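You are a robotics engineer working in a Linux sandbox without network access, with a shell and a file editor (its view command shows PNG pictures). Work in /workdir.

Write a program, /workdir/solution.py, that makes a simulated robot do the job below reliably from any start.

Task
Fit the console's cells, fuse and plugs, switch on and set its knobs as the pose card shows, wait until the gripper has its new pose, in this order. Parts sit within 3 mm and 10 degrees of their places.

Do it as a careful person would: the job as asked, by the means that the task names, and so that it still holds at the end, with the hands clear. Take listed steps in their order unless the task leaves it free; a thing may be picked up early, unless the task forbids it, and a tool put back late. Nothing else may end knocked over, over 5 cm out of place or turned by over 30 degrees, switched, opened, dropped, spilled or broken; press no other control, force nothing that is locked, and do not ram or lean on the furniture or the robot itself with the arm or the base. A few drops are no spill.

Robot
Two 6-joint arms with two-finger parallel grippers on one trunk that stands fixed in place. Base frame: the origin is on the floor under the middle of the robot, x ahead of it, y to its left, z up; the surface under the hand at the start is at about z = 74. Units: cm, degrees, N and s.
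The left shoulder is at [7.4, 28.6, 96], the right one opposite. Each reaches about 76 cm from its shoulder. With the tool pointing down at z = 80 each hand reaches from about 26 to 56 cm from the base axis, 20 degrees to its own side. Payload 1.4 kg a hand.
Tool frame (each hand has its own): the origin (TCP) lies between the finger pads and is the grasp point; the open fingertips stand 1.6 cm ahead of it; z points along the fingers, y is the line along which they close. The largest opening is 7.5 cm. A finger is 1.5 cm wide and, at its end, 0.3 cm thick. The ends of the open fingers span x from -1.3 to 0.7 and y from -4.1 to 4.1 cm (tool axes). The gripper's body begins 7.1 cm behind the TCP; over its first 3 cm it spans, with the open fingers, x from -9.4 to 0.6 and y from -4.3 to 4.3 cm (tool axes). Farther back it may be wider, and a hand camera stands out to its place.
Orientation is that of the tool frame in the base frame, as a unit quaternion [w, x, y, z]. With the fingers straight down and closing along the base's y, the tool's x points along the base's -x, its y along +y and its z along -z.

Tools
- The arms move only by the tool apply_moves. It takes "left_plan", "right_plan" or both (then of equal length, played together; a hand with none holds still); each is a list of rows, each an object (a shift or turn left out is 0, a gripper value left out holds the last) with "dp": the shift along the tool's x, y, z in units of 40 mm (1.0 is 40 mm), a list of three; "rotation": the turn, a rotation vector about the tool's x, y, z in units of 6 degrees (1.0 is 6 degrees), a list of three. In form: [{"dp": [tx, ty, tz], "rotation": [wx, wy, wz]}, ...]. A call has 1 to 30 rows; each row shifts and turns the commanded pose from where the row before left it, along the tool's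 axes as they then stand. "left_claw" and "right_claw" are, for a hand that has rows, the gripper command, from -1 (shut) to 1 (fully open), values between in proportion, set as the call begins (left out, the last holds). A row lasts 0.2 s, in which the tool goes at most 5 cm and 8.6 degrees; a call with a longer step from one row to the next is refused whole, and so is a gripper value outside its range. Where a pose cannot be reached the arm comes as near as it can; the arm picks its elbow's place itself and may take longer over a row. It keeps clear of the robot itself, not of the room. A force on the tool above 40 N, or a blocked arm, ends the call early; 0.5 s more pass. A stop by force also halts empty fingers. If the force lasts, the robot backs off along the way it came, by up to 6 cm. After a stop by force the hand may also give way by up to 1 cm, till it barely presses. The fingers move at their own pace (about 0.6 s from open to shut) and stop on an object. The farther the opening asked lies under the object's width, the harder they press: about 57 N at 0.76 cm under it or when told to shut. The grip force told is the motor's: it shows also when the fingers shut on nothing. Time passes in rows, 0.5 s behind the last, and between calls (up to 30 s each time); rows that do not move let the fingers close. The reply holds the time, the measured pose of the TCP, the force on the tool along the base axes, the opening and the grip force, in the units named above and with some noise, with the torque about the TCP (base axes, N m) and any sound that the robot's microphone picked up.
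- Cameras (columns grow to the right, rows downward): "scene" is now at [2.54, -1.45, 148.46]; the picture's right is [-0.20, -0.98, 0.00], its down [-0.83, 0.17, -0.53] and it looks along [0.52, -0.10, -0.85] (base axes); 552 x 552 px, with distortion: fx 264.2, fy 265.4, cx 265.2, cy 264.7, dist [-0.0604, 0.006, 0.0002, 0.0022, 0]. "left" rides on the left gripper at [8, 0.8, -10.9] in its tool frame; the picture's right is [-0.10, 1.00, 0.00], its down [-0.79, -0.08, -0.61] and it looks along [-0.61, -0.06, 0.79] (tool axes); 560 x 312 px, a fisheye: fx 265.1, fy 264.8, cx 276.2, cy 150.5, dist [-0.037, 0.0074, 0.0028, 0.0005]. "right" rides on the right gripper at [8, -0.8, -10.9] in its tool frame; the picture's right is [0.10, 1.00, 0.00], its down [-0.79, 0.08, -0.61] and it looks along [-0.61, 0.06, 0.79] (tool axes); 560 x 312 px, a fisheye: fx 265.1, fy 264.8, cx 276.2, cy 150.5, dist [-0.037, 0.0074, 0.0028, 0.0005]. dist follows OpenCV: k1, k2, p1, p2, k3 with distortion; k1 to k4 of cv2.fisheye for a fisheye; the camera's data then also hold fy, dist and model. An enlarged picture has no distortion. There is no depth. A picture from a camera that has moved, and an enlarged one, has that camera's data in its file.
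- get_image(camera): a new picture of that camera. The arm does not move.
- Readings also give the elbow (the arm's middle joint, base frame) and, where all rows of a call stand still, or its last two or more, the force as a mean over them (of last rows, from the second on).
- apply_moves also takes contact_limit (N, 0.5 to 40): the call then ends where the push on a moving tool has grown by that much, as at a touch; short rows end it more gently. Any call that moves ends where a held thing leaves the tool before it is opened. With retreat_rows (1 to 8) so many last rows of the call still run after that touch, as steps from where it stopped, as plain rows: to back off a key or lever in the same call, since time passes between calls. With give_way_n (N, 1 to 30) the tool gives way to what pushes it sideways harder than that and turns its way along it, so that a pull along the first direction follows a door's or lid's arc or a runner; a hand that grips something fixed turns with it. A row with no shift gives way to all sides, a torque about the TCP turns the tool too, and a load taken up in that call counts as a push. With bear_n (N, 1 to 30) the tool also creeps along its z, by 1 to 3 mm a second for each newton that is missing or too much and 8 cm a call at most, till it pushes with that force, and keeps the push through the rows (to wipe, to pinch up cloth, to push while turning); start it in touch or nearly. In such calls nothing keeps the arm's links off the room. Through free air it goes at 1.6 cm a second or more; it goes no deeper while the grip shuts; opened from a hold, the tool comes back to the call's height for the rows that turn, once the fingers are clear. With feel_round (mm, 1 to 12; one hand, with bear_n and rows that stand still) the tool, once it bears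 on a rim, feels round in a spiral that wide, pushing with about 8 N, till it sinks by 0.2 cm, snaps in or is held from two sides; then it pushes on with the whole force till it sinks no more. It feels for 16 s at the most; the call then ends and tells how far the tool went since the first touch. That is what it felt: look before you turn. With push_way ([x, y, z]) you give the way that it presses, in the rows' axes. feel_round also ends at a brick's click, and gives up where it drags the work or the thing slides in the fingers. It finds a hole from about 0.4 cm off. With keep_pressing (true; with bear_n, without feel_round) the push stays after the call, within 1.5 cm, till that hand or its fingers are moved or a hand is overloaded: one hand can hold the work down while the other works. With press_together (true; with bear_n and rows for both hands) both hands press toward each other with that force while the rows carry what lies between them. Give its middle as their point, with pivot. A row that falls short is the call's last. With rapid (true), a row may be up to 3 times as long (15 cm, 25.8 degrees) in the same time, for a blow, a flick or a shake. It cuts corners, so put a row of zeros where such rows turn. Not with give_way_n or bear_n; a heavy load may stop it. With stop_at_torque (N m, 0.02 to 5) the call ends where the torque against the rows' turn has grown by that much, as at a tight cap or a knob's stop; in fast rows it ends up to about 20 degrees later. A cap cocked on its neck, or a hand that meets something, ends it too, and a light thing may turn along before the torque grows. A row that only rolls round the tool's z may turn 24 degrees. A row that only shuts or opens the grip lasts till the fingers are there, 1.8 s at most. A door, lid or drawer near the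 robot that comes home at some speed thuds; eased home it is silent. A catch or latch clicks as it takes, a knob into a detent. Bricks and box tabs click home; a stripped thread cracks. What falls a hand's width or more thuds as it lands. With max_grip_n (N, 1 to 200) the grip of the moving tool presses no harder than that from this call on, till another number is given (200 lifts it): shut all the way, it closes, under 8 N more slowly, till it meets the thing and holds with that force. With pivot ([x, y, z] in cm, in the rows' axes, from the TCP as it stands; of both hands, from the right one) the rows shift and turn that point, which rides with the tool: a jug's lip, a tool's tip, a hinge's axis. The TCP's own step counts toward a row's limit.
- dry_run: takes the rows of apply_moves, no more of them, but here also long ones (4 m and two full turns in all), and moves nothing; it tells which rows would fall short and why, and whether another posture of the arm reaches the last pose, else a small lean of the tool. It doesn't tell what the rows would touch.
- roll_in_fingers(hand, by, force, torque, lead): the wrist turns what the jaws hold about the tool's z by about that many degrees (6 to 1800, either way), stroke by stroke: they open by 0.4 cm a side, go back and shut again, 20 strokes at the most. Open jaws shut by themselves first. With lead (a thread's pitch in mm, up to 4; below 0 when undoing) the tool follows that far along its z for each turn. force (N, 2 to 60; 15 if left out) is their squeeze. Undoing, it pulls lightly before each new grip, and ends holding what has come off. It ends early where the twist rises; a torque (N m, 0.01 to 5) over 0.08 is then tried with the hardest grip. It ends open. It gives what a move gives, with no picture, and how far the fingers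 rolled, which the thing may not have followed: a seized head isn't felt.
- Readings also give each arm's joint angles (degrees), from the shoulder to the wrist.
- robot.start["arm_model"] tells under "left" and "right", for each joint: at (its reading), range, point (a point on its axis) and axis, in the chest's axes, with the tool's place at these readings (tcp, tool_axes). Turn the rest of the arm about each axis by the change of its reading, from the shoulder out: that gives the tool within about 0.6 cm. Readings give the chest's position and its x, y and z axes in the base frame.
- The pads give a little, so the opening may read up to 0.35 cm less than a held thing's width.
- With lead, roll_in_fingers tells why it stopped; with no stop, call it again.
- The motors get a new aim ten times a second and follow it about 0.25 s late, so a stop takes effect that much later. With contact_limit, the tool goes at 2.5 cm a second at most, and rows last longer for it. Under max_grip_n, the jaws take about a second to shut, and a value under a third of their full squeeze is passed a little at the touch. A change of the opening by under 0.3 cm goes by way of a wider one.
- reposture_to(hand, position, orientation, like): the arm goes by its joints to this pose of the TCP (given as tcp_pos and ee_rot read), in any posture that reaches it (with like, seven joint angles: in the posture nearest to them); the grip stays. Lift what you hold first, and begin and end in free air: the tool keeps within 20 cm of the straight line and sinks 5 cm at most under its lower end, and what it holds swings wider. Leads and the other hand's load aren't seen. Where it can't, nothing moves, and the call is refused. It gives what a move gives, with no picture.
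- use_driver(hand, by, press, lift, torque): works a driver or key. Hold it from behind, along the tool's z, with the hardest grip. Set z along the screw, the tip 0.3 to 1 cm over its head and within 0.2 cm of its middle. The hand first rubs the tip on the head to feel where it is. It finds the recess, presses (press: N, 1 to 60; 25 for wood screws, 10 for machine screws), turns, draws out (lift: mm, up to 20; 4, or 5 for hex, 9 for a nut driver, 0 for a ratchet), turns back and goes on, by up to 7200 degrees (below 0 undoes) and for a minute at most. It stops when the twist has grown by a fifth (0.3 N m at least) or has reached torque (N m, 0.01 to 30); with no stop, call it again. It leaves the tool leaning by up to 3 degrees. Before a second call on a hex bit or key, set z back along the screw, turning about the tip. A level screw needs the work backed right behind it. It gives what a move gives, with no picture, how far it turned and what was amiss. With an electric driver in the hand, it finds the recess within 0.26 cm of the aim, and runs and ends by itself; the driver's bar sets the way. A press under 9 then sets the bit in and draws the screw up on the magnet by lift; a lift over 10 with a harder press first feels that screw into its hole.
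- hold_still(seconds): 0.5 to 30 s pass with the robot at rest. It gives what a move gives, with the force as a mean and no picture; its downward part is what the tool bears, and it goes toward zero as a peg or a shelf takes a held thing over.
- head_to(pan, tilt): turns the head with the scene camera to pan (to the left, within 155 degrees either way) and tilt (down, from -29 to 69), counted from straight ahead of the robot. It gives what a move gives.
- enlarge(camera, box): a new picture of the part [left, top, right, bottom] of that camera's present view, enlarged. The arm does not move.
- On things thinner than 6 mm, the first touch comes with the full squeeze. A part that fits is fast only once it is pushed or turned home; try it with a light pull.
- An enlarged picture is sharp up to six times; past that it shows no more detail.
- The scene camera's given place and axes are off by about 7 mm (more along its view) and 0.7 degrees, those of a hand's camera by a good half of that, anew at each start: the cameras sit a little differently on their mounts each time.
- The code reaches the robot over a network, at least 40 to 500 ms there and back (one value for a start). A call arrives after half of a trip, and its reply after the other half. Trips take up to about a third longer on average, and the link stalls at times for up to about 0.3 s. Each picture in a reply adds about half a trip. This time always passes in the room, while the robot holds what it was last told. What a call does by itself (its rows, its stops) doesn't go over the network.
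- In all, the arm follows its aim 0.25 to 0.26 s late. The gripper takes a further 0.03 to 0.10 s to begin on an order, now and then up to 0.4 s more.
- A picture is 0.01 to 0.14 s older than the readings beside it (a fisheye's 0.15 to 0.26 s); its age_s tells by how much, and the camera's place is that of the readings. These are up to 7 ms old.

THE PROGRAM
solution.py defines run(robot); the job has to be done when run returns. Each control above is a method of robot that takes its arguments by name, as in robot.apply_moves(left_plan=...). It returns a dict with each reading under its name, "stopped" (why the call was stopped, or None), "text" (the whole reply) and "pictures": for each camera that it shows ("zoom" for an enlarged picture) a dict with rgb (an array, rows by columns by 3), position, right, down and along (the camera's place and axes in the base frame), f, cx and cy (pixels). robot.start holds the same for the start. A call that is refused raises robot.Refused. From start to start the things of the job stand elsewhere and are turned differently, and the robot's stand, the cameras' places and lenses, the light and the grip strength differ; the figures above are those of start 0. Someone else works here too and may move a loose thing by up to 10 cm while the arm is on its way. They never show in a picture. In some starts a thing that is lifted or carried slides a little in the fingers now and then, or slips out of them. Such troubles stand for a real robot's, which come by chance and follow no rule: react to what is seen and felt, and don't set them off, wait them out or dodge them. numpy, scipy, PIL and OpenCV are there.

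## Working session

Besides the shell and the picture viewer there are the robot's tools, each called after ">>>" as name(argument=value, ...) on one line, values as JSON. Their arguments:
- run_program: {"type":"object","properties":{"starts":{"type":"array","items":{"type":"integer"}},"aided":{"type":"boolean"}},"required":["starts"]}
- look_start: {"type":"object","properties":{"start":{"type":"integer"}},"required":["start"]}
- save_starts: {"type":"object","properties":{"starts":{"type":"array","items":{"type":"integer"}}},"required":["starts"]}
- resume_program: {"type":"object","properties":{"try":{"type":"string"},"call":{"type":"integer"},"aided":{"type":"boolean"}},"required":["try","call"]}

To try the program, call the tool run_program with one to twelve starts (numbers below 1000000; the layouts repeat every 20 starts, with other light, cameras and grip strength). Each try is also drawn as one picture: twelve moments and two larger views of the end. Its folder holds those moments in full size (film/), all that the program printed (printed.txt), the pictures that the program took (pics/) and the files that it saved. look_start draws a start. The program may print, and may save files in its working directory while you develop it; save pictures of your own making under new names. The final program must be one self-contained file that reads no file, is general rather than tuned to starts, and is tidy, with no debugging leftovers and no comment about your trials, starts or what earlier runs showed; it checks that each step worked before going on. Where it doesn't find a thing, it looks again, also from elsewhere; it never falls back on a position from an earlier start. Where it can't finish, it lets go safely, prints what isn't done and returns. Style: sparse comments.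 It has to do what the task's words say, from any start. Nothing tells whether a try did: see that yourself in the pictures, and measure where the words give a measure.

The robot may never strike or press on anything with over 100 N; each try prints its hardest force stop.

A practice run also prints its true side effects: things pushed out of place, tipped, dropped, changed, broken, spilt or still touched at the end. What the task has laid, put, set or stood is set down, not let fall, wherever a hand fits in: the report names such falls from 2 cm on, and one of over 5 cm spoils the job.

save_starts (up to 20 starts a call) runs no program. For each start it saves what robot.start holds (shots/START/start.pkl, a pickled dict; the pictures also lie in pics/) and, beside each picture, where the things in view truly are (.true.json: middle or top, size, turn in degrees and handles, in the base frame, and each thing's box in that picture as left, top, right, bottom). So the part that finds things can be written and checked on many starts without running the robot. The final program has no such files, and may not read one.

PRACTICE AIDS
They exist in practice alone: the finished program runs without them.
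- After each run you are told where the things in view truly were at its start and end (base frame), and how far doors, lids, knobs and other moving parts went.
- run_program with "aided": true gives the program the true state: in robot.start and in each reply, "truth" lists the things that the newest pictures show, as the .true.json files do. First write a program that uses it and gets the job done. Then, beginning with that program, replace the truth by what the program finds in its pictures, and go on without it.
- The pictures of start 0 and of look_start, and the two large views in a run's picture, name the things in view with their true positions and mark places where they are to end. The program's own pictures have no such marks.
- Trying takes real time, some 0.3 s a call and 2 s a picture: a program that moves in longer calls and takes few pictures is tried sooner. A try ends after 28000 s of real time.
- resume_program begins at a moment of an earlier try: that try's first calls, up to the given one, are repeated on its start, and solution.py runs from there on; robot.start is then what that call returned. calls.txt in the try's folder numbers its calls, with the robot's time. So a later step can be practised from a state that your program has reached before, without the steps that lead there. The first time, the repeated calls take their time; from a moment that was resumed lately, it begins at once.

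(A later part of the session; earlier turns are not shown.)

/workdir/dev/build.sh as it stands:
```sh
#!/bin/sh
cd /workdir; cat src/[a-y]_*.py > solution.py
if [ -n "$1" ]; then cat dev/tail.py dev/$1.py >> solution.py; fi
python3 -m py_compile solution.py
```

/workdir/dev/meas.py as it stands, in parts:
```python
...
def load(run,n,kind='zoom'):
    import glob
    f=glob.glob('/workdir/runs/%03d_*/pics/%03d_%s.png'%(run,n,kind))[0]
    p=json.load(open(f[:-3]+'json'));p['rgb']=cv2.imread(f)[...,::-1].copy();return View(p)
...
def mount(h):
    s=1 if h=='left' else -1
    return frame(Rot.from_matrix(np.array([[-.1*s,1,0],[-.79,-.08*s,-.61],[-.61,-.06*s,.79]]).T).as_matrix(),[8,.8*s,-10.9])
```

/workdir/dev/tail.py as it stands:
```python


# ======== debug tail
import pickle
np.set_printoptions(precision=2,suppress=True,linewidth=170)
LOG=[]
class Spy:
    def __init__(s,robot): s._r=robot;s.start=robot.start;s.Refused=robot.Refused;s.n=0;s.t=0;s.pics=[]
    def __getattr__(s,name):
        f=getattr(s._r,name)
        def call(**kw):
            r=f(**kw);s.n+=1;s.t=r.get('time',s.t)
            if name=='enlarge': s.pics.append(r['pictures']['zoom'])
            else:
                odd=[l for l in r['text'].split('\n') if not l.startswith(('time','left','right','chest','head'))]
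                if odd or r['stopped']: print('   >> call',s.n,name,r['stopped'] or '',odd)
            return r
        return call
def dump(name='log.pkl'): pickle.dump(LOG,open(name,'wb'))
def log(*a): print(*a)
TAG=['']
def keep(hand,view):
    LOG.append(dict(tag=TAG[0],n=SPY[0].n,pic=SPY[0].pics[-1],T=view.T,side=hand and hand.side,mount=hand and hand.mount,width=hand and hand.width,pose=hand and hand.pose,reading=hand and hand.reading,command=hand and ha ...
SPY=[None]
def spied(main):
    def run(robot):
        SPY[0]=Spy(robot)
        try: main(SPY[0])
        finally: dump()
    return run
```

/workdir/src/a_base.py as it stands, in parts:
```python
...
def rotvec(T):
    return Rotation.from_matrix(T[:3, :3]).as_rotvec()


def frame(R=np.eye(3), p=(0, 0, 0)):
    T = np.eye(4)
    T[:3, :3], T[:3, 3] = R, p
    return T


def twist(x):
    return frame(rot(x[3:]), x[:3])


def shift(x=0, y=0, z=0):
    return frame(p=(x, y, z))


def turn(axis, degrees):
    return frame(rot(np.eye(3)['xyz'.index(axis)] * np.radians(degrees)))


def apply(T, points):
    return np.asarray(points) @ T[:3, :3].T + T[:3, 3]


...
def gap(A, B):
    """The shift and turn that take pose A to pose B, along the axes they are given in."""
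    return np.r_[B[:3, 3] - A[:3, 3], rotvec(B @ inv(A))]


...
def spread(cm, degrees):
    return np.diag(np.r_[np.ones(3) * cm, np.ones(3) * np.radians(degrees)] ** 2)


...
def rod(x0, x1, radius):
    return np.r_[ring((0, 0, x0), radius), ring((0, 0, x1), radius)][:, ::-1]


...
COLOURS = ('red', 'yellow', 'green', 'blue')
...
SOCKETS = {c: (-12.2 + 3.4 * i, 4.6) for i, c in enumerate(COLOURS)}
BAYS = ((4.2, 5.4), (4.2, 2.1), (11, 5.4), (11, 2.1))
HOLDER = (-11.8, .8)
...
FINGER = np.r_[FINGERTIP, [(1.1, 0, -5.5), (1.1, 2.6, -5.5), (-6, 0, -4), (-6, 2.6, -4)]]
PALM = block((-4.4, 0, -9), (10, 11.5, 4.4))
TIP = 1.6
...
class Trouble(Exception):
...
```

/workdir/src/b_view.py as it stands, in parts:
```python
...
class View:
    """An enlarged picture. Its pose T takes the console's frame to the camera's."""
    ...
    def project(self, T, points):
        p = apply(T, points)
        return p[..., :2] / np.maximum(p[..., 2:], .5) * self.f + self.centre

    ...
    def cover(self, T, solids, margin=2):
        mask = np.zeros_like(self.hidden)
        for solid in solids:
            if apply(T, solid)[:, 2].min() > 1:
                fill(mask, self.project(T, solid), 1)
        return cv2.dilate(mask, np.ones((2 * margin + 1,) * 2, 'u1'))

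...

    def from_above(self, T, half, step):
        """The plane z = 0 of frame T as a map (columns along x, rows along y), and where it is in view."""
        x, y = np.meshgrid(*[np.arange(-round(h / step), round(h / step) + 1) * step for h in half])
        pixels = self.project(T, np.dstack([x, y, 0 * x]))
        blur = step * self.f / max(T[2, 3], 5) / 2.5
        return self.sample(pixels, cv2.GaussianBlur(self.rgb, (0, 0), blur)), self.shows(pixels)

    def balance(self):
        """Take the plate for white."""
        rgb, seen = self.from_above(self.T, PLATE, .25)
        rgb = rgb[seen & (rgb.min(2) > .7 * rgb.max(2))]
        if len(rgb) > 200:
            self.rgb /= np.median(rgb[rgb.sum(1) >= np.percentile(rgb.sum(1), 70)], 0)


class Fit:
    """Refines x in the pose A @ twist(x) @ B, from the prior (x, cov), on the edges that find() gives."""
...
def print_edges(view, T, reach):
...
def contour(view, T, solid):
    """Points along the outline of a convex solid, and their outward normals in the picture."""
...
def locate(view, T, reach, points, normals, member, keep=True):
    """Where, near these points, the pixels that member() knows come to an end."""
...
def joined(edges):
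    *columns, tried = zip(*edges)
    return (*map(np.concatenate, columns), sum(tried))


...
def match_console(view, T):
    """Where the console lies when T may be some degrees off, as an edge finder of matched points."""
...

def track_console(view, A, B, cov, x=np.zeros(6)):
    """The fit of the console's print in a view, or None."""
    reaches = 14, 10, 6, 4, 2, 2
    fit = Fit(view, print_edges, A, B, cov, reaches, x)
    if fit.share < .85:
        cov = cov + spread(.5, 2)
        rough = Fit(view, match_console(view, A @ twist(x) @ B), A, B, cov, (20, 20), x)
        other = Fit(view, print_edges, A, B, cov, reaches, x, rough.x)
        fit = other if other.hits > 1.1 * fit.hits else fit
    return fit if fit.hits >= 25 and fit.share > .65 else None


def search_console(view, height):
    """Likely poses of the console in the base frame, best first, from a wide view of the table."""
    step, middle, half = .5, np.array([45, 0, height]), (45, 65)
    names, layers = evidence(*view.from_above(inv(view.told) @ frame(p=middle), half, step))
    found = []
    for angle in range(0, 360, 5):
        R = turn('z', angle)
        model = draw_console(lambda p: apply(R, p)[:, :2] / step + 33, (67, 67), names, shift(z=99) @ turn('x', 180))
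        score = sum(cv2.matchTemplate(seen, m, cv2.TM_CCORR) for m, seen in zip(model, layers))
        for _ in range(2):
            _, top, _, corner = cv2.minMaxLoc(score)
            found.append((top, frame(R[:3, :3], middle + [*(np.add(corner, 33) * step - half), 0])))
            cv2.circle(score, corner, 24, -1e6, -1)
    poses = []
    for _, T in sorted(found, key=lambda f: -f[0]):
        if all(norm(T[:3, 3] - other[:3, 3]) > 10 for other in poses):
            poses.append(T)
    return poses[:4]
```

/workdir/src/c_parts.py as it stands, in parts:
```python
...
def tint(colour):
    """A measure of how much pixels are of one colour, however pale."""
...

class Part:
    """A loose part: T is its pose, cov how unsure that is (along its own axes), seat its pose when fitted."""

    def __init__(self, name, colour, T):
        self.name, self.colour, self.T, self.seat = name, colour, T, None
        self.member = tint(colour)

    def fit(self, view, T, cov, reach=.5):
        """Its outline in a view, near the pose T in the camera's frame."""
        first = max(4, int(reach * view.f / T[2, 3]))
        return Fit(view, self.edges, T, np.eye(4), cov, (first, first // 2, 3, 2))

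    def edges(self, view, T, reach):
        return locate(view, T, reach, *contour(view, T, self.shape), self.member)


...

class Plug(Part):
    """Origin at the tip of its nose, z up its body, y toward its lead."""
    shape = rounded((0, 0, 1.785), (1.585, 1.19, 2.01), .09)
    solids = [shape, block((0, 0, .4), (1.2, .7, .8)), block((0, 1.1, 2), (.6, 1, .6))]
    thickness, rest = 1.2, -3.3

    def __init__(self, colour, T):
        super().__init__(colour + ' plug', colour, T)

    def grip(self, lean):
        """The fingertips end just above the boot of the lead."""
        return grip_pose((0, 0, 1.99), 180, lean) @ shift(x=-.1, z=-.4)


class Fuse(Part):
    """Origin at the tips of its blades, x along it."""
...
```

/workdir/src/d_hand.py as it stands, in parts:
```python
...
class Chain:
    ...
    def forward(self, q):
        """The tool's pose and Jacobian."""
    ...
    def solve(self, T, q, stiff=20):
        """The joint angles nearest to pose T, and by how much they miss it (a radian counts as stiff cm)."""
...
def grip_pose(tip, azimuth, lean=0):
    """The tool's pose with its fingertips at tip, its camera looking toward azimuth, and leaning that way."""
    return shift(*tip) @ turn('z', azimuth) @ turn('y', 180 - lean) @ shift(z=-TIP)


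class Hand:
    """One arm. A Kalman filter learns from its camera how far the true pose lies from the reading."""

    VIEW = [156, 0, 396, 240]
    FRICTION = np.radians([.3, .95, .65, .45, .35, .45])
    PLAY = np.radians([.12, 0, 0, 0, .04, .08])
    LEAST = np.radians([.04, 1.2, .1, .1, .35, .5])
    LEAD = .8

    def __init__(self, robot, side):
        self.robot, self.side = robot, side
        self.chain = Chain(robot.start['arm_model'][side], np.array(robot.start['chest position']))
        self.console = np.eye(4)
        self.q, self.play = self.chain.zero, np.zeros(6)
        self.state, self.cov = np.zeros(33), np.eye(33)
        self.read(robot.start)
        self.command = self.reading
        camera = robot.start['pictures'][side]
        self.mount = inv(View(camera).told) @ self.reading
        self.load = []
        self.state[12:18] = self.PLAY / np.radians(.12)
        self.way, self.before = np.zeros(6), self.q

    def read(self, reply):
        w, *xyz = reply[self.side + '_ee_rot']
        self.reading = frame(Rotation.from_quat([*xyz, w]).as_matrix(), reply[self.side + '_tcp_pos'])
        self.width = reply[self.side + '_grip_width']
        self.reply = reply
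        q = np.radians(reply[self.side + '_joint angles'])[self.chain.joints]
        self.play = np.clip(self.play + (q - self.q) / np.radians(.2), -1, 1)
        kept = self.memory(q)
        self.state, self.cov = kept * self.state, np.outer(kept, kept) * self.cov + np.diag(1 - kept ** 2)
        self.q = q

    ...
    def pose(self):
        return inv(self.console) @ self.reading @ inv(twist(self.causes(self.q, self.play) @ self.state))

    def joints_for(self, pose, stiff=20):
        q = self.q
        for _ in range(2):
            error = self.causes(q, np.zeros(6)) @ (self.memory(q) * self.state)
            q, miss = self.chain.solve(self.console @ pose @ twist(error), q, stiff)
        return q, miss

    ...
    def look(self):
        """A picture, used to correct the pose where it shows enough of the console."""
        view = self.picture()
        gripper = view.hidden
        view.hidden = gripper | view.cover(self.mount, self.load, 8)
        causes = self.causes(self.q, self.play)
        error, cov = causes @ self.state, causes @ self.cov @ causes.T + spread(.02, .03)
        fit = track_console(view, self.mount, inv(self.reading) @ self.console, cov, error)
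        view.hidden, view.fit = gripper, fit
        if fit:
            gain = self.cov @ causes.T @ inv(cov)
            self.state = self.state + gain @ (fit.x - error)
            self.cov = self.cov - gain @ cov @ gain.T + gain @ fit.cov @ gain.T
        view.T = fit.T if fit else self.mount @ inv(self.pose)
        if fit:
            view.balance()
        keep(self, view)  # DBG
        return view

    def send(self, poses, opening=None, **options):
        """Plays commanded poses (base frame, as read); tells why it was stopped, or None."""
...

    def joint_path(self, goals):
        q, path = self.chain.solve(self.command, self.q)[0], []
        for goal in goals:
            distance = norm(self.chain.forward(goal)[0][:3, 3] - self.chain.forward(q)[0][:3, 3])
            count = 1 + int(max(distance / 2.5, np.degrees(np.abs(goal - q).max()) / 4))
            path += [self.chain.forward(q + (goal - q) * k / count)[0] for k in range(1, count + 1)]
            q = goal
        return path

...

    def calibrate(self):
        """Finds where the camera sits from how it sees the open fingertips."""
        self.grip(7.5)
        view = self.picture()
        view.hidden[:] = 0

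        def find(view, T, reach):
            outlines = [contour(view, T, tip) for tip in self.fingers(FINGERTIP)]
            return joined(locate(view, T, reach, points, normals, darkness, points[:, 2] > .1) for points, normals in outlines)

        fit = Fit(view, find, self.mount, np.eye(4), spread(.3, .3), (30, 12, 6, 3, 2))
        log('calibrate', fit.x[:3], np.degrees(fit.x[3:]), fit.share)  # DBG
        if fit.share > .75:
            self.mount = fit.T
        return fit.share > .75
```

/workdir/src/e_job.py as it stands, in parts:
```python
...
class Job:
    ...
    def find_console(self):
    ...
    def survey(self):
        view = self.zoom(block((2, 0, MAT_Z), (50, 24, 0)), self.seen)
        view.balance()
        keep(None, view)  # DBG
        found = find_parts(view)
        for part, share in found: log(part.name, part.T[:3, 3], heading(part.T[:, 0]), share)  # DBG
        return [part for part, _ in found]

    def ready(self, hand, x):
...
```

View /workdir/pics/m.png

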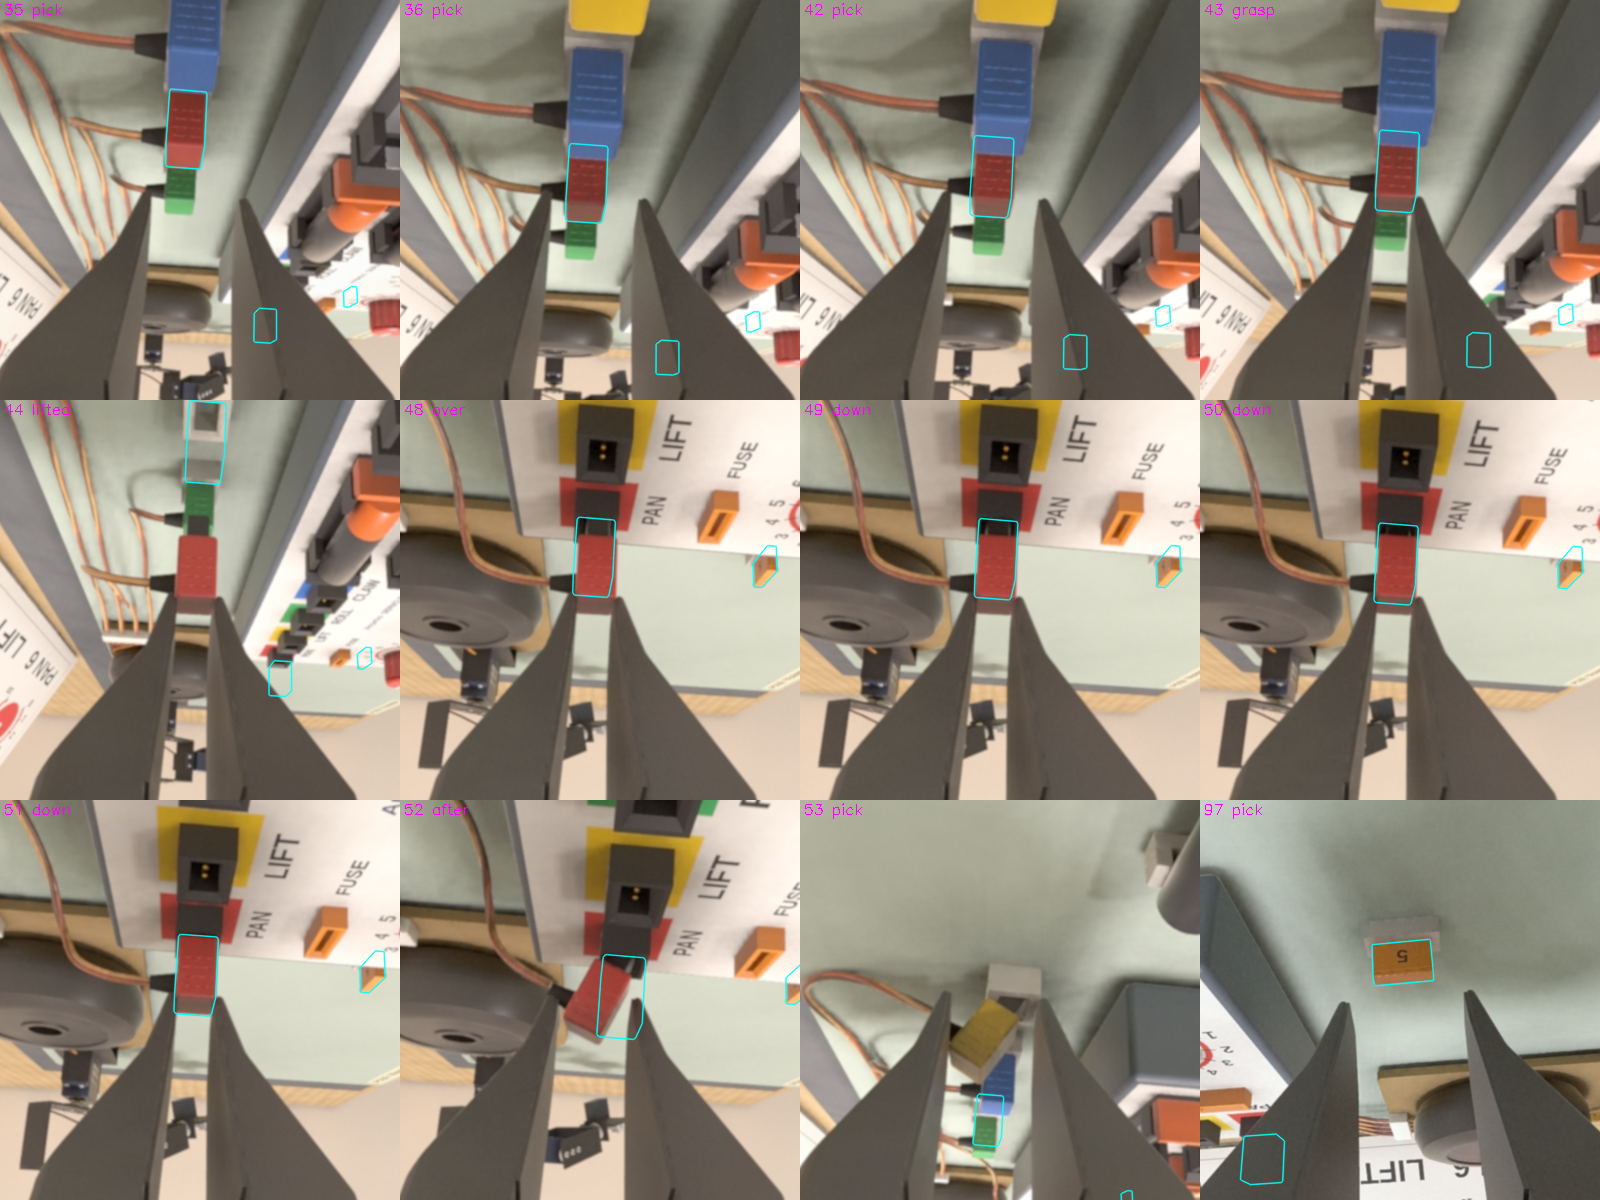

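```bash
cd /workdir
python3 - <<'E'
s=open('src/d_hand.py').read()
s=s.replace('''    LEAD = .8
''','''    STIFFNESS = np.array([8000, 8000, 8000, 1000, 1000, 1000])
''')
s=s.replace("FRICTION = np.radians([.3, .95, .65, .45, .35, .45])","FRICTION = np.radians([.24, .76, .52, .36, .28, .36])")
s=s.replace('''        self.way, self.before = np.zeros(6), self.q

    def read''','''        self.landmarks = []

    def read''')
s=s.replace('''        self.reply = reply
''','''        self.force, self.reply = self.console[:3, :3].T @ reply.get(self.side + '_mean force', reply[self.side + '_force']), reply
''')
s=s.replace('''        fit = track_console(view, self.mount, inv(self.reading) @ self.console, cov, error)
''','''        fit = track_console(view, self.mount, inv(self.reading) @ self.console, cov, error, self.landmarks)
''')
s=s.replace('''        if fit:
            view.balance()
''','''        view.balance()
''')
a=s.index('    def joint_path(');b=s.index('    def calibrate')
s=s[:a]+'''    def joints(self, T):
        return self.chain.solve(T, self.q)[0]

    def drive(self, goals, pace=2.5, rest=0, **options):
        """Commands joint angles in turn, at pace cm a row."""
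        q, path = self.joints(self.command), []
        for goal in goals:
            distance = norm(self.chain.forward(goal)[0][:3, 3] - self.chain.forward(q)[0][:3, 3])
            count = 1 + int(max(distance / pace, np.degrees(np.abs(goal - q).max()) / 4, np.degrees(norm(goal - q)) / 5))
            path += [self.chain.forward(q + (goal - q) * k / count)[0] for k in range(1, count + 1)]
            q = goal
        return self.send(path + path[-1:] * rest, **options)

    def reckon(self, way):
        """In free air the joints trail the command by their friction; any more shows that the command lies elsewhere."""
        if norm(self.force) < 4.5 and not self.reply['stopped']:
            aim = self.joints(self.command)
            lag = aim - self.joints(self.reading)
            odd = lag - np.where(way, way * self.FRICTION, np.clip(lag, -1.5 * self.FRICTION, 1.5 * self.FRICTION))
            self.command = self.chain.forward(aim - odd + .6 * np.clip(odd, -self.FRICTION, self.FRICTION))[0]
            log('    odd', np.degrees(odd)) if np.abs(odd).max() > .015 else 0  # DBG

    def go(self, *poses, **options):
        """Goes through poses by the joints, aiming past the last by what friction holds back."""
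        goals = [self.joints_for(p, 3)[0] for p in poses]
        last = goals[-1] - ([self.q] + goals)[-2]
        goals[-1] = goals[-1] + np.clip(last, -self.FRICTION, self.FRICTION)
        stopped = self.drive(goals, **options)
        self.reckon(0 * last)
        return stopped

    def travel(self, pose, clear=5.5, **options):
        """Goes to a pose with the fingertips at least at the height clear on the way."""
        def lifted(T):
            return shift(z=max(0, clear - apply(T, (0, 0, TIP))[2])) @ T

        if self.go(lifted(self.pose), lifted(pose), pose, **options):
            raise Trouble('the %s arm was stopped on its way' % self.side)

    def park(self):
        raised = frame(self.reading[:3, :3], (*self.reading[:2, 3], max(90, self.reading[2, 3])))
        aside = frame(np.diag([-1, 1, -1]), (27, 31, 98) if self.side == 'left' else (31, -42, 98))
        self.drive([self.chain.solve(T, self.q, 3)[0] for T in (raised, aside)])

    def grip(self, opening, **options):
        self.send([self.command] * 2, opening, **options)

    def jacobian(self, q, held):
        J = self.chain.forward(q)[1]
        J[:3] += np.cross(J[3:].T, self.reading[:3, :3] @ held[:3, 3]).T
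        return np.kron(np.eye(2), self.console[:3, :3].T) @ J

    def nudge(self, step, held):
        """A small step of the frame held. Joints with little to do stay stuck; the others are led past their friction."""
        q = self.joints(self.reading)
        weight = 1 / np.r_[.05, .05, .08, np.radians([.8, .8, 1])]
        J, free = self.jacobian(q, held) * weight[:, None], np.ones(6, bool)
        change = np.linalg.lstsq(J, step * weight, rcond=None)[0]
        for joint in (1, 4, 5, 0, 2, 3):
            if abs(change[joint]) < self.LEAST[joint]:
                free[joint] = False
                change = np.linalg.lstsq(J * free, step * weight, rcond=None)[0]
        way = np.sign(change) * free
        lead = change + way * self.FRICTION + np.abs(way) * (way - self.play) * self.PLAY
        lead = np.where(free, lead, (self.joints(self.command) - q) * .3)
        self.drive([q + lead], .8)
        log('    nudge', np.degrees(change * free), 'err', np.degrees(self.joints(self.reading) - q - change), 'F', self.force)  # DBG
        self.reckon(way)

    def press(self, force, held):
        """Pushes straight down at the frame held, by asking of each soft joint its share of the force."""
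        q = self.joints(self.reading)
        bend = -force * self.jacobian(q, held)[2] / self.STIFFNESS
        self.drive([q + bend + .5 * np.clip(bend, -self.FRICTION, self.FRICTION)], 1, rest=2)

    def guide(self, goal, held, within):
        """Lowers the frame held to goal(view) by sight, staying above it till it is in line."""
        for count in range(14):
            view = self.look()
            target = goal(view)
            miss = gap(self.pose @ held, target)
            log('  guide', miss[:3], np.degrees(miss[3:]), view.fit and (view.fit.hits, round(view.fit.share, 2)))  # DBG
            off = norm(miss[:2] / within[:2]) + max(0, np.degrees(norm(miss[3:])) / 2 - 1)
            if off < 1 + count / 14 and abs(miss[2]) < within[2]:
                return view
            if norm(self.force) > 8:
                break
            miss[2] += max(-.4 * miss[2] * (miss[2] < -.7), min(norm(miss[:2]) - .25, 1.5), 0)
            self.nudge(miss, held)
        raise Trouble('the %s hand does not come to its place' % self.side)

'''+s[b:]
open('src/d_hand.py','w').write(s)

s=open('src/b_view.py').read()
a=s.index('def track_console(');b=s.index('def search_console')
s=s[:a]+'''def track_console(view, A, B, cov, x=np.zeros(6), landmarks=()):
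    """The fit of the console's print, and of the parts known to stand round it, in a view; or None."""
    def find(view, T, reach):
        found = [part.edges(view, T @ part.T, reach, landmarks) for part in landmarks if view.frames(T @ part.T)]
        return joined([print_edges(view, T, reach)] + [(apply(part.T, points), normals * .5, *rest) for part, points, normals, *rest in found])

    reaches = 14, 10, 6, 4, 2, 2
    fit = Fit(view, find, A, B, cov, reaches, x)
    if fit.share < .8:
        cov = cov + spread(.5, 2)
        rough = Fit(view, match_console(view, A @ twist(x) @ B), A, B, cov, (20, 20), x)
        others = [Fit(view, find, A, B, cov, reaches, x, rough.x), Fit(view, find, A, B, cov, (36, 24) + reaches, x)]
        fit = max([fit] + others, key=lambda f: f.hits * (1.1 if f is fit else 1))
    return fit if fit.hits >= 25 and fit.share > .6 else None


'''+s[b:]
s=s.replace('''        found = [part.edges(view, T @ part.T, reach, landmarks) for part in landmarks if view.frames(T @ part.T)]
        return joined([print_edges(view, T, reach)] + [(apply(part.T, points), normals * .5, *rest) for part, points, normals, *rest in found])
''','''        found = [print_edges(view, T, reach)]
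        for part in landmarks:
            if view.frames(T @ part.T):
                points, normals, seen, tried = part.edges(view, T @ part.T, reach, landmarks)
                found.append((apply(part.T, points), normals * .6, seen, tried))
        return joined(found)
''')
s=s.replace('''    def from_above(''','''    def frames(self, T):
        return 5 < T[2, 3] < 30 and (np.abs(self.project(T, (0, 0, 0)) - self.size / 2) < self.size * .55).all()

    def from_above(''')
s=s.replace('''        if len(rgb) > 200:
            self.rgb /= np.median(rgb[rgb.sum(1) >= np.percentile(rgb.sum(1), 70)], 0)
''','''        if len(rgb) > 200 and np.percentile(rgb.mean(1), 70) > .6:
            self.rgb /= np.median(rgb[rgb.sum(1) >= np.percentile(rgb.sum(1), 70)], 0)
''')
open('src/b_view.py','w').write(s)

s=open('src/c_parts.py').read()
a=s.index('class Part:');b=s.index('class Plug(')
s=s[:a]+'''def crosses(eye, points, corners):
    """Which lines from eye to points pass through the upright box round corners."""
    ends = (np.array([corners.min(0) - .1, corners.max(0) + .1])[:, None] - eye) / (points - eye + 1e-9)
    return np.maximum(ends.min(0).max(1), 0) < np.minimum(ends.max(0).min(1), 1)


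class Part:
    """A loose part: T is its pose, seat its pose when fitted."""

    def __init__(self, name, colour, T):
        self.name, self.colour, self.T, self.seat = name, colour, T, None
        self.member = tint(colour)

    def fit(self, view, T, cov, reach=.5, others=()):
        """Its outline in a view, near the pose T in the camera's frame."""
        first = max(4, int(reach * view.f / T[2, 3]))
        return Fit(view, lambda *args: self.edges(*args, others), T, np.eye(4), cov, (first, first // 2, 3, 2))

    def edges(self, view, T, reach, others=()):
        found = []
        for points, normals, member, keep in self.lines(view, T):
            for other in others:
                if other is not self and norm(other.T[:3, 3] - self.T[:3, 3]) < 10:
                    between = inv(other.T) @ self.T
                    keep = keep & ~crosses((between @ inv(T))[:3, 3], apply(between, points), other.shape)
            found.append(locate(view, T, reach, points, normals, member, keep))
        return joined(found)

    def lines(self, view, T):
        return [(*contour(view, T, self.shape), self.member, True)]


class Cell(Part):
    """Origin in its middle, x toward its orange end."""
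    shape = rod(-2.49, 2.36, .695)
    solids = [shape]
    thickness, rest, band = 1.4, -2.3, .85

    def __init__(self, T):
        super().__init__('cell', 'orange', T)

    def grip(self, lean):
        return grip_pose((0, 0, -.35), 180, lean)

    def lines(self, view, T):
        """The outline of the wrapper and the rims of its orange band; the end faces are mirrors."""
        points, normals = contour(view, T, self.shape)
        x, eye = points[:, 0], inv(T)[:3, 3]
        lines = [(points, normals, self.member, (x > self.band + .1) & (x < 2.3)), (points, normals, darkness, x < self.band - .1)]
        a = np.arctan2(eye[2], eye[1]) + np.linspace(-.9, .9, int(np.clip(.6 * view.f / norm(eye), 5, 20)))
        for end, way in ((self.band, -1), (2.36, 1)):
            rim = np.c_[end + 0 * a, .695 * np.cos(a), .695 * np.sin(a)]
            at = view.project(T, rim)
            across = np.gradient(at, axis=0)[:, ::-1] * (1, -1)
            across *= np.sign(((view.project(T, rim + (way * .1, 0, 0)) - at) * across).sum(1))[:, None]
            lines.append((rim, across / (norm(across, axis=1, keepdims=True) + 1e-9), self.member, True))
        return lines


'''+s[b:]
s=s.replace("shift(x=-.1, z=-.4)","shift(x=-.1, z=-.44)")
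open('src/c_parts.py','w').write(s)
E
cat > dev/t.py <<'E'
from dbg import *
L=pickle.load(open('/workdir/runs/014_start7/log.pkl','rb'))
def mk(l):
    v=View(l['pic']);v.T=l['T']
    v.hidden=v.cover(l['mount'],[(FINGER+(0,l['width']/2,0))*(1,s,1) for s in(1,-1)]+[PALM],4);return v
cells=[Cell(shift(21.5,v,-2.3)@turn('z',a)) for v,a in((7.6,0),(3.1,180),(-1.4,0),(-5.9,0))]
plugs=[Plug(c,shift(u,10.8,-3.3)) for c,u in(('green',1),('red',5.2),('blue',9.4),('yellow',13.6))]
fuse=Fuse(shift(-19.5,-4,-3.35))
for i in [3,4,5,6,7,8,19,20,22,35,36,37,38,39,42,43,96,97,98]:
    l=L[i];v=mk(l);t=time.time()
    lm=cells+plugs+[fuse] if i<10 else [cells[0],cells[1],cells[3]]+plugs if i<30 else cells[:2]+plugs+[fuse]
    f=track_console(v,l['mount'],inv(l['pose']),spread(.3,.5),landmarks=lm)
    if not f: print(i,None);continue
    P=inv(f.T)@l['mount'];g=gap(l['pose']@shift(z=TIP),P@shift(z=TIP))
    print(i,l['tag'],f.hits,round(f.share,2),g[:3],np.degrees(g[3:]),'tip',apply(P,(0,0,TIP)),'sd',np.sqrt(np.diag(f.cov))[:3],round(time.time()-t,2))
E
python3 dev/t.py
```

```text
3 pick 565 0.9 [-0.01  0.01 -0.01] [-0.07  0.01  0.01] tip [16.3  -1.59  3.64] sd [0.01 0.01 0.01] 0.15
4 pick 400 0.89 [-0.03  0.05 -0.05] [-0.45  0.06  0.31] tip [21.58 -1.66 -0.26] sd [0.01 0.01 0.01] 0.13
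5 pick 319 0.85 [-0.02  0.06 -0.07] [-0.11 -0.33  0.13] tip [21.76 -1.58 -1.89] sd [0.01 0.01 0.01] 0.11
6 pick 295 0.8 [-0.02  0.1  -0.02] [-0.2  -0.39  0.12] tip [21.67 -1.46 -2.38] sd [0.01 0.01 0.01] 0.11
7 pick 299 0.82 [ 0.02  0.13 -0.02] [-0.26 -0.28 -0.01] tip [21.72 -1.48 -2.64] sd [0.01 0.01 0.01] 0.1
8 pick 311 0.83 [ 0.03  0.1  -0.04] [-0.12 -0.36  0.14] tip [21.38 -1.35 -2.53] sd [0.01 0.01 0.01] 0.09
19 pick 137 0.75 [0.43 0.11 0.85] [ 0.03 -4.85 -0.04] tip [22.11 -6.11 -1.33] sd [0.02 0.01 0.04] 0.35
20 pick 102 0.68 [-0.11  0.03  0.06] [-0.47  0.14  0.67] tip [20.99 -6.01 -3.37] sd [0.04 0.01 0.06] 0.32
22 pick 123 0.81 [-0.05  0.06  0.05] [-0.09 -0.28  0.1 ] tip [21.57 -5.87 -2.64] sd [0.04 0.01 0.07] 0.04
35 pick 306 0.97 [ 0.02 -0.01 -0.02] [-0.01  0.11 -0.04] tip [ 5.36 10.39  1.42] sd [0.01 0.01 0.01] 0.05
36 pick 260 0.98 [-0.03 -0.01 -0.01] [-0.1   0.03 -0.03] tip [ 5.32 10.52 -0.48] sd [0.01 0.01 0.02] 0.04
37 pick 264 0.97 [-0.04 -0.04 -0.04] [-0.04  0.09 -0.02] tip [ 5.   10.82 -0.41] sd [0.01 0.01 0.02] 0.04
38 pick 249 0.94 [ 0.   -0.    0.01] [ 0.12 -0.01  0.05] tip [ 4.86 10.59 -0.69] sd [0.01 0.01 0.01] 0.04
39 pick 263 0.99 [ 0.04 -0.01 -0.01] [-0.06 -0.01  0.05] tip [ 4.72 10.54 -0.59] sd [0.01 0.01 0.02] 0.04
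42 pick 260 0.98 [ 0.07  0.08 -0.  ] [ 0.02 -0.06 -0.06] tip [ 4.95 10.74 -0.48] sd [0.01 0.01 0.02] 0.04
43 grasp 195 0.89 [ 0.02 -0.   -0.01] [-0.1   0.04 -0.01] tip [ 4.84 10.81 -0.33] sd [0.01 0.01 0.02] 0.04
96 pick 66 1.0 [-0.01 -0.    0.01] [-0.03 -0.04 -0.04] tip [ -7.77 -16.33   1.79] sd [0.04 0.08 0.06] 0.02
97 pick 114 0.79 [ 0.02  0.05 -0.02] [ 0.06  0.04 -0.07] tip [-19.58  -4.39   0.05] sd [0.02 0.01 0.02] 0.26
98 pick 102 0.77 [ 0.01  0.04 -0.02] [ 0.07 -0.1  -0.1 ] tip [-19.47  -4.42  -1.74] sd [0.02 0.01 0.02] 0.26
```

```bash
cd /workdir && python3 - <<'E'
s=open('src/b_view.py').read()
s=s.replace('''    if fit.share < .8:
        cov = cov + spread(.5, 2)
        rough = Fit(view, match_console(view, A @ twist(x) @ B), A, B, cov, (20, 20), x)
''','''    if fit.share < .75:
        rough = Fit(view, match_console(view, A @ twist(x) @ B), A, B, cov + spread(.5, 2), (20, 20), x)
''')
s=s.replace("(1.1 if f is fit else 1)","(1.2 if f is fit else 1)")
open('src/b_view.py','w').write(s)
E
cat > dev/x3.py <<'E'
def least_lean(h,part,seat):
    for lean in range(0,50,3):
        g=part.grip(lean);out=shift(*(g[:2,2]/(norm(g[:2,2])+1e-9)*.8))
        if all(h.joints_for(out@shift(z=z)@T@g)[1]<.05 for T in(part.T,seat) for z in(0,3)): return lean
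def one(h,part,seat,entry,parts):
    lean=least_lean(h,part,seat);grip=part.grip(lean);TAG[0]='pick';print('== pick',part.name,part.T[:3,3],'lean',lean)
    h.landmarks=parts
    h.travel(shift(z=3)@part.T@grip,opening=part.thickness+1.3)
    h.guide(lambda v:part.T,inv(grip),np.array([.15,.2,.12]) if not isinstance(part,Fuse) else np.array([.2,.15,.15]))
    h.grip(0);TAG[0]='grasp';v=h.look();print('width',h.width,h.reply[h.side+'_grasp_force'])
    parts.remove(part)
    held=inv(h.pose)@part.T;held[1,3]=0;print('tip in part',apply(inv(held),(0,0,TIP)),'want',apply(grip,(0,0,TIP)),np.degrees(rotvec(held@grip)))
    def inhand(v):
        f=part.fit(v,h.mount@held,np.diag([.2,.2,.2,.03,.03,.02])**2);T=inv(h.mount)@f.T
        print('   inhand',f.x[:3],np.degrees(f.x[3:]),f.hits,round(f.share,2));return T
    h.go(shift(z=2)@h.pose,shift(z=5)@h.pose);TAG[0]='lifted';v=h.look();T=inhand(v)
    if not isinstance(part,Cell): held=T
    h.load=[apply(held,s) for s in part.solids];TAG[0]='over'
    h.travel(shift(z=entry+2)@seat@inv(held),clear=7)
    def goal(view):
        inhand(view);return shift(z=entry+.3)@seat
    h.guide(goal,held,np.array([.1,.1,.2]))
    TAG[0]='down'
    def tell(s):
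        v=h.look();m=gap(seat,h.pose@held);print(s,m[:3],np.degrees(m[3:]),'F',h.force,'t',h.reply['time']);inhand(v);return m
    for z in (entry-.3,0):
        h.nudge(gap(h.pose@held,shift(z=z)@seat),held);m=tell('entered')
    if m[2]<entry-.15:
      for n in (6,12,18,24,30):
        h.press(n,held);snap='heard' in h.reply['text']
        m=tell('press %d'%n)
        if snap:break
      h.press(0,held);tell('eased')
      h.press(-4,held);tell('pulled')
      h.press(0,held)
    h.grip(part.thickness+.9);h.load=[];h.go(shift(z=2)@h.pose,shift(z=3)@h.pose);TAG[0]='after';v=h.look()
    f=part.fit(v,v.T@seat,np.diag([.05,.05,.4,.03,.03,.02])**2);print('   after',f.x[:3],np.degrees(f.x[3:]),f.hits,round(f.share,2))
@spied
def run(robot):
    job=Job(robot);job.find_console();parts=job.survey()
    h=job.right;job.ready(h,8)
    cells=[p for p in parts if isinstance(p,Cell) and p.T[0,0]>.9 and p.T[0,3]>15]
    h.travel(grip_pose((16,0,4),180));h.look()
    for k,(cell,bay) in enumerate(list(zip(cells,BAYS))[:1]):
        try: one(h,cell,shift(*bay,.85),1.15,parts)
        except Trouble as e: print(e);h.grip(3)
    for k,c in enumerate(COLOURS):
        p=[p for p in parts if p.name==c+' plug'][0]
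        try: one(h,p,shift(*SOCKETS[c],.1),.8,parts)
        except Trouble as e: print(e);h.grip(3)
    h.park()
    h=job.left;job.ready(h,-8)
    one(h,[p for p in parts if p.name=='fuse'][0],shift(*HOLDER,.1),.55,parts)
    h.park()
E
sed -i "s/if not l.startswith(('time','left','right','chest','head'))/if not l.startswith(('time','left','right','chest','head','stops so'))/" dev/tail.py
dev/build.sh x3
```

```text
(no output)
```

>>> run_program(starts=[8])

```text
start 8: the program ran to its end; ended at 365 s after 271 calls; force stops 0; side effects: none; picture: runs/015_start8/film.png
truly, at the start (base frame, cm): console cell middle [39.3, -26.6, 76.0], turned -135.0 degrees; console cell middle [36.1, -23.4, 76.0], turned 45.0 degrees; console cell middle [32.9, -20.2, 76.0], turned -135.0 degrees; console cell middle [29.8, -17.0, 76.0], turned -135.0 degrees; console fuse middle [60.1, 10.6, 75.9], turned -135.0 degrees; red servo plug middle [53.1, -17.3, 76.4], turned -135.0 degrees; yellow servo plug middle [47.2, -23.3, 76.4], turned -135.0 degrees; green servo plug middle [56.1, -14.4, 76.4], turned -135.0 degrees; blue servo plug middle [50.1, -20.3, 76.4], turned -135.0 degrees; trainer arm middle [77.9, 5.5, 77.9], turned 45.0 degrees; claw dial middle [41.9, -8.4, 79.4], turned to 54.0 degrees (shut 0.0, open 270.0); console switch middle [38.0, -12.1, 78.7], turned to -12.0 degrees (shut -12.0, open 12.0); roll dial middle [46.2, -4.2, 79.4], turned to 135.0 degrees (shut 0.0, open 270.0); lift dial middle [50.4, 0.1, 79.4], turned to 0.0 degrees (shut 0.0, open 270.0); servo console middle [49.1, -6.0, 77.3], turned -135.0 degrees; pan dial middle [54.7, 4.3, 79.4], turned to 54.0 degrees (shut 0.0, open 270.0)
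truly, at the end (base frame, cm): console cell middle [39.3, -26.6, 76.0], turned -135.0 degrees; console cell middle [36.1, -23.4, 76.0], turned 45.0 degrees; console cell middle [32.9, -20.2, 76.0], turned -135.0 degrees; console cell middle [50.0, -12.8, 79.2], turned -135.0 degrees; console fuse middle [57.8, 1.7, 79.8], turned -135.0 degrees; red servo plug middle [61.0, -0.6, 79.8], turned -134.0 degrees; yellow servo plug middle [58.6, -3.0, 79.8], turned -136.0 degrees; green servo plug middle [56.2, -5.4, 79.8], turned -135.0 degrees; blue servo plug middle [53.8, -7.8, 79.8], turned -135.0 degrees; trainer arm middle [77.9, 5.5, 77.9], turned 45.0 degrees; blue wiping cloth middle [34.4, -46.8, 75.4], its own corners [[35.5, -63.6, 74.1], [49.1, -50.3, 74.1], [32.1, -31.7, 74.1], [20.5, -42.4, 74.1]], 45% lying open; console switch middle [38.0, -12.1, 78.7], turned to -12.0 degrees (shut -12.0, open 12.0); claw dial middle [41.9, -8.4, 79.4], turned to 54.0 degrees (shut 0.0, open 270.0); pan dial middle [54.7, 4.3, 79.4], turned to 54.0 degrees (shut 0.0, open 270.0); lift dial middle [50.4, 0.1, 79.4], turned to 0.0 degrees (shut 0.0, open 270.0); roll dial middle [46.2, -4.2, 79.4], turned to 135.0 degrees (shut 0.0, open 270.0)
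truly, parts that move: claw dial turns from 0 (shut) to 270 (open) degrees: 54 at the start, 54 to 54 on the way, 54 at the end; console switch turns from -12 (shut) to 12 (open) degrees: -12 at the start, -12 to -12 on the way, -12 at the end; roll dial turns from 0 (shut) to 270 (open) degrees: 135 at the start, 135 to 135 on the way, 135 at the end; lift dial turns from 0 (shut) to 270 (open) degrees: 0 at the start, 0 to 0 on the way, 0 at the end; pan dial turns from 0 (shut) to 270 (open) degrees: 54 at the start, 54 to 54 on the way, 54 at the end
57  0.    0.  ] err [-0.06  0.02 -0.41  0.65  0.12 -0.07] F [-1.04  1.78 -0.5 ]
  guide [ 0.05  0.11 -0.05] [ 0.1  -0.16  0.11] (95, 0.73)
width 1.82 52.6
tip in part [-0.   -0.09  1.24] want [0.   0.09 1.25] [-0.03 -0.1   0.05]
   inhand [-0.    0.02  0.03] [-0.04 -1.58  0.46] 26 0.51
   inhand [-0.   -0.01 -0.01] [ 0.    0.58 -0.17] 30 0.59
  guide [ 0.11  0.2  -1.01] [0.37 0.34 0.36] (133, 0.92)
    nudge [ 0.26 -0.    1.5  -1.91  0.31  0.  ] err [-0.04  0.06  0.37 -0.46 -0.1  -0.07] F [-0.83  1.71  0.2 ]
   inhand [-0.   -0.02 -0.01] [-0.04  0.56 -0.17] 34 0.67
  guide [ 0.11  0.   -0.26] [-0.07  0.07  0.37] (126, 0.98)
    nudge [ 0.1   0.    0.58 -0.56  0.    0.  ] err [-0.   -0.21  1.15 -1.2   0.04 -0.05] F [-1.17  2.35  1.4 ]
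    odd [ 0.    0.   -1.15  1.2   0.    0.  ]
   inhand [ 0.   -0.11  0.05] [-0.46  0.56 -0.15] 21 0.41
  guide [ 0.04 -0.04  0.31] [-0.35  0.02  0.5 ] (124, 0.96)
    nudge [ 0.11  0.   -0.77  0.92  0.4   0.5 ] err [ 0.02 -0.23 -1.36  1.33 -0.04 -0.19] F [ 0.42 -0.71 -0.2 ]
    odd [-0.02  0.    1.36 -1.33  0.06  0.23]
   inhand [-0.   -0.01 -0.01] [ 0.    0.6  -0.18] 36 0.71
  guide [ 0.03 -0.18 -0.86] [-0.43 -0.26  0.25] (135, 0.92)
    nudge [ 0.    0.    1.05 -0.69  0.    0.  ] err [-0.04  0.05  1.24 -1.55 -0.14 -0.01] F [-1.38  2.99 -0.3 ]
    odd [ 0.    0.   -1.24  1.55  0.    0.  ]
   inhand [-0.   -0.01 -0.01] [ 0.01  0.72 -0.17] 23 0.45
  guide [-0.05 -0.03  0.22] [-0.22 -0.13  0.27] (126, 0.97)
    nudge [-0.05 -0.   -0.54  0.64  0.    0.  ] err [-0.24 -0.01 -0.44  0.6   0.03  0.05] F [ 0.92 -0.22 -0.4 ]
   inhand [-0.   -0.01 -0.01] [ 0.01  0.71 -0.19] 34 0.67
  guide [-0.04  0.01 -0.2 ] [-0.07 -0.1   0.25] (128, 0.99)
    nudge [ 0.    0.    0.49 -0.58  0.    0.  ] err [ 0.    0.15 -0.29  0.36 -0.04 -0.11] F [-0.18  2.9  -0.5 ]
   inhand [-0.    0.01 -0.02] [ 0.07  0.74 -0.2 ] 33 0.65
  guide [-0.04  0.12  0.06] [ 0.12 -0.04  0.25] (127, 0.97)
    nudge [ 0.    0.    1.35 -1.73  0.    0.  ] err [ 0.05  0.01 -0.92  1.06  0.05  0.05] F [-0.7   0.43  0.1 ]
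    odd [ 0.    0.    0.92 -1.06  0.    0.  ]
entered [0.02 0.01 0.7 ] [ 0.15  0.12 -0.24] F [-0.7   0.43  0.1 ] t 352.1
   inhand [-0.    0.   -0.02] [ 0.07  0.6  -0.16] 35 0.69
    nudge [ 0.    0.    1.63 -1.74  0.    0.  ] err [ 0.02 -0.35 -0.21  0.3  -0.07  0.02] F [0.23 1.62 3.3 ]
entered [0.   0.04 0.43] [ 0.46  0.2  -0.23] F [0.23 1.62 3.3 ] t 353.9
   inhand [-0. -0. -0.] [ 0.    1.05 -0.25] 8 0.16
   after [ 0.09 -0.02  0.46] [ 0.81 11.41 -1.18] 48 0.49
```

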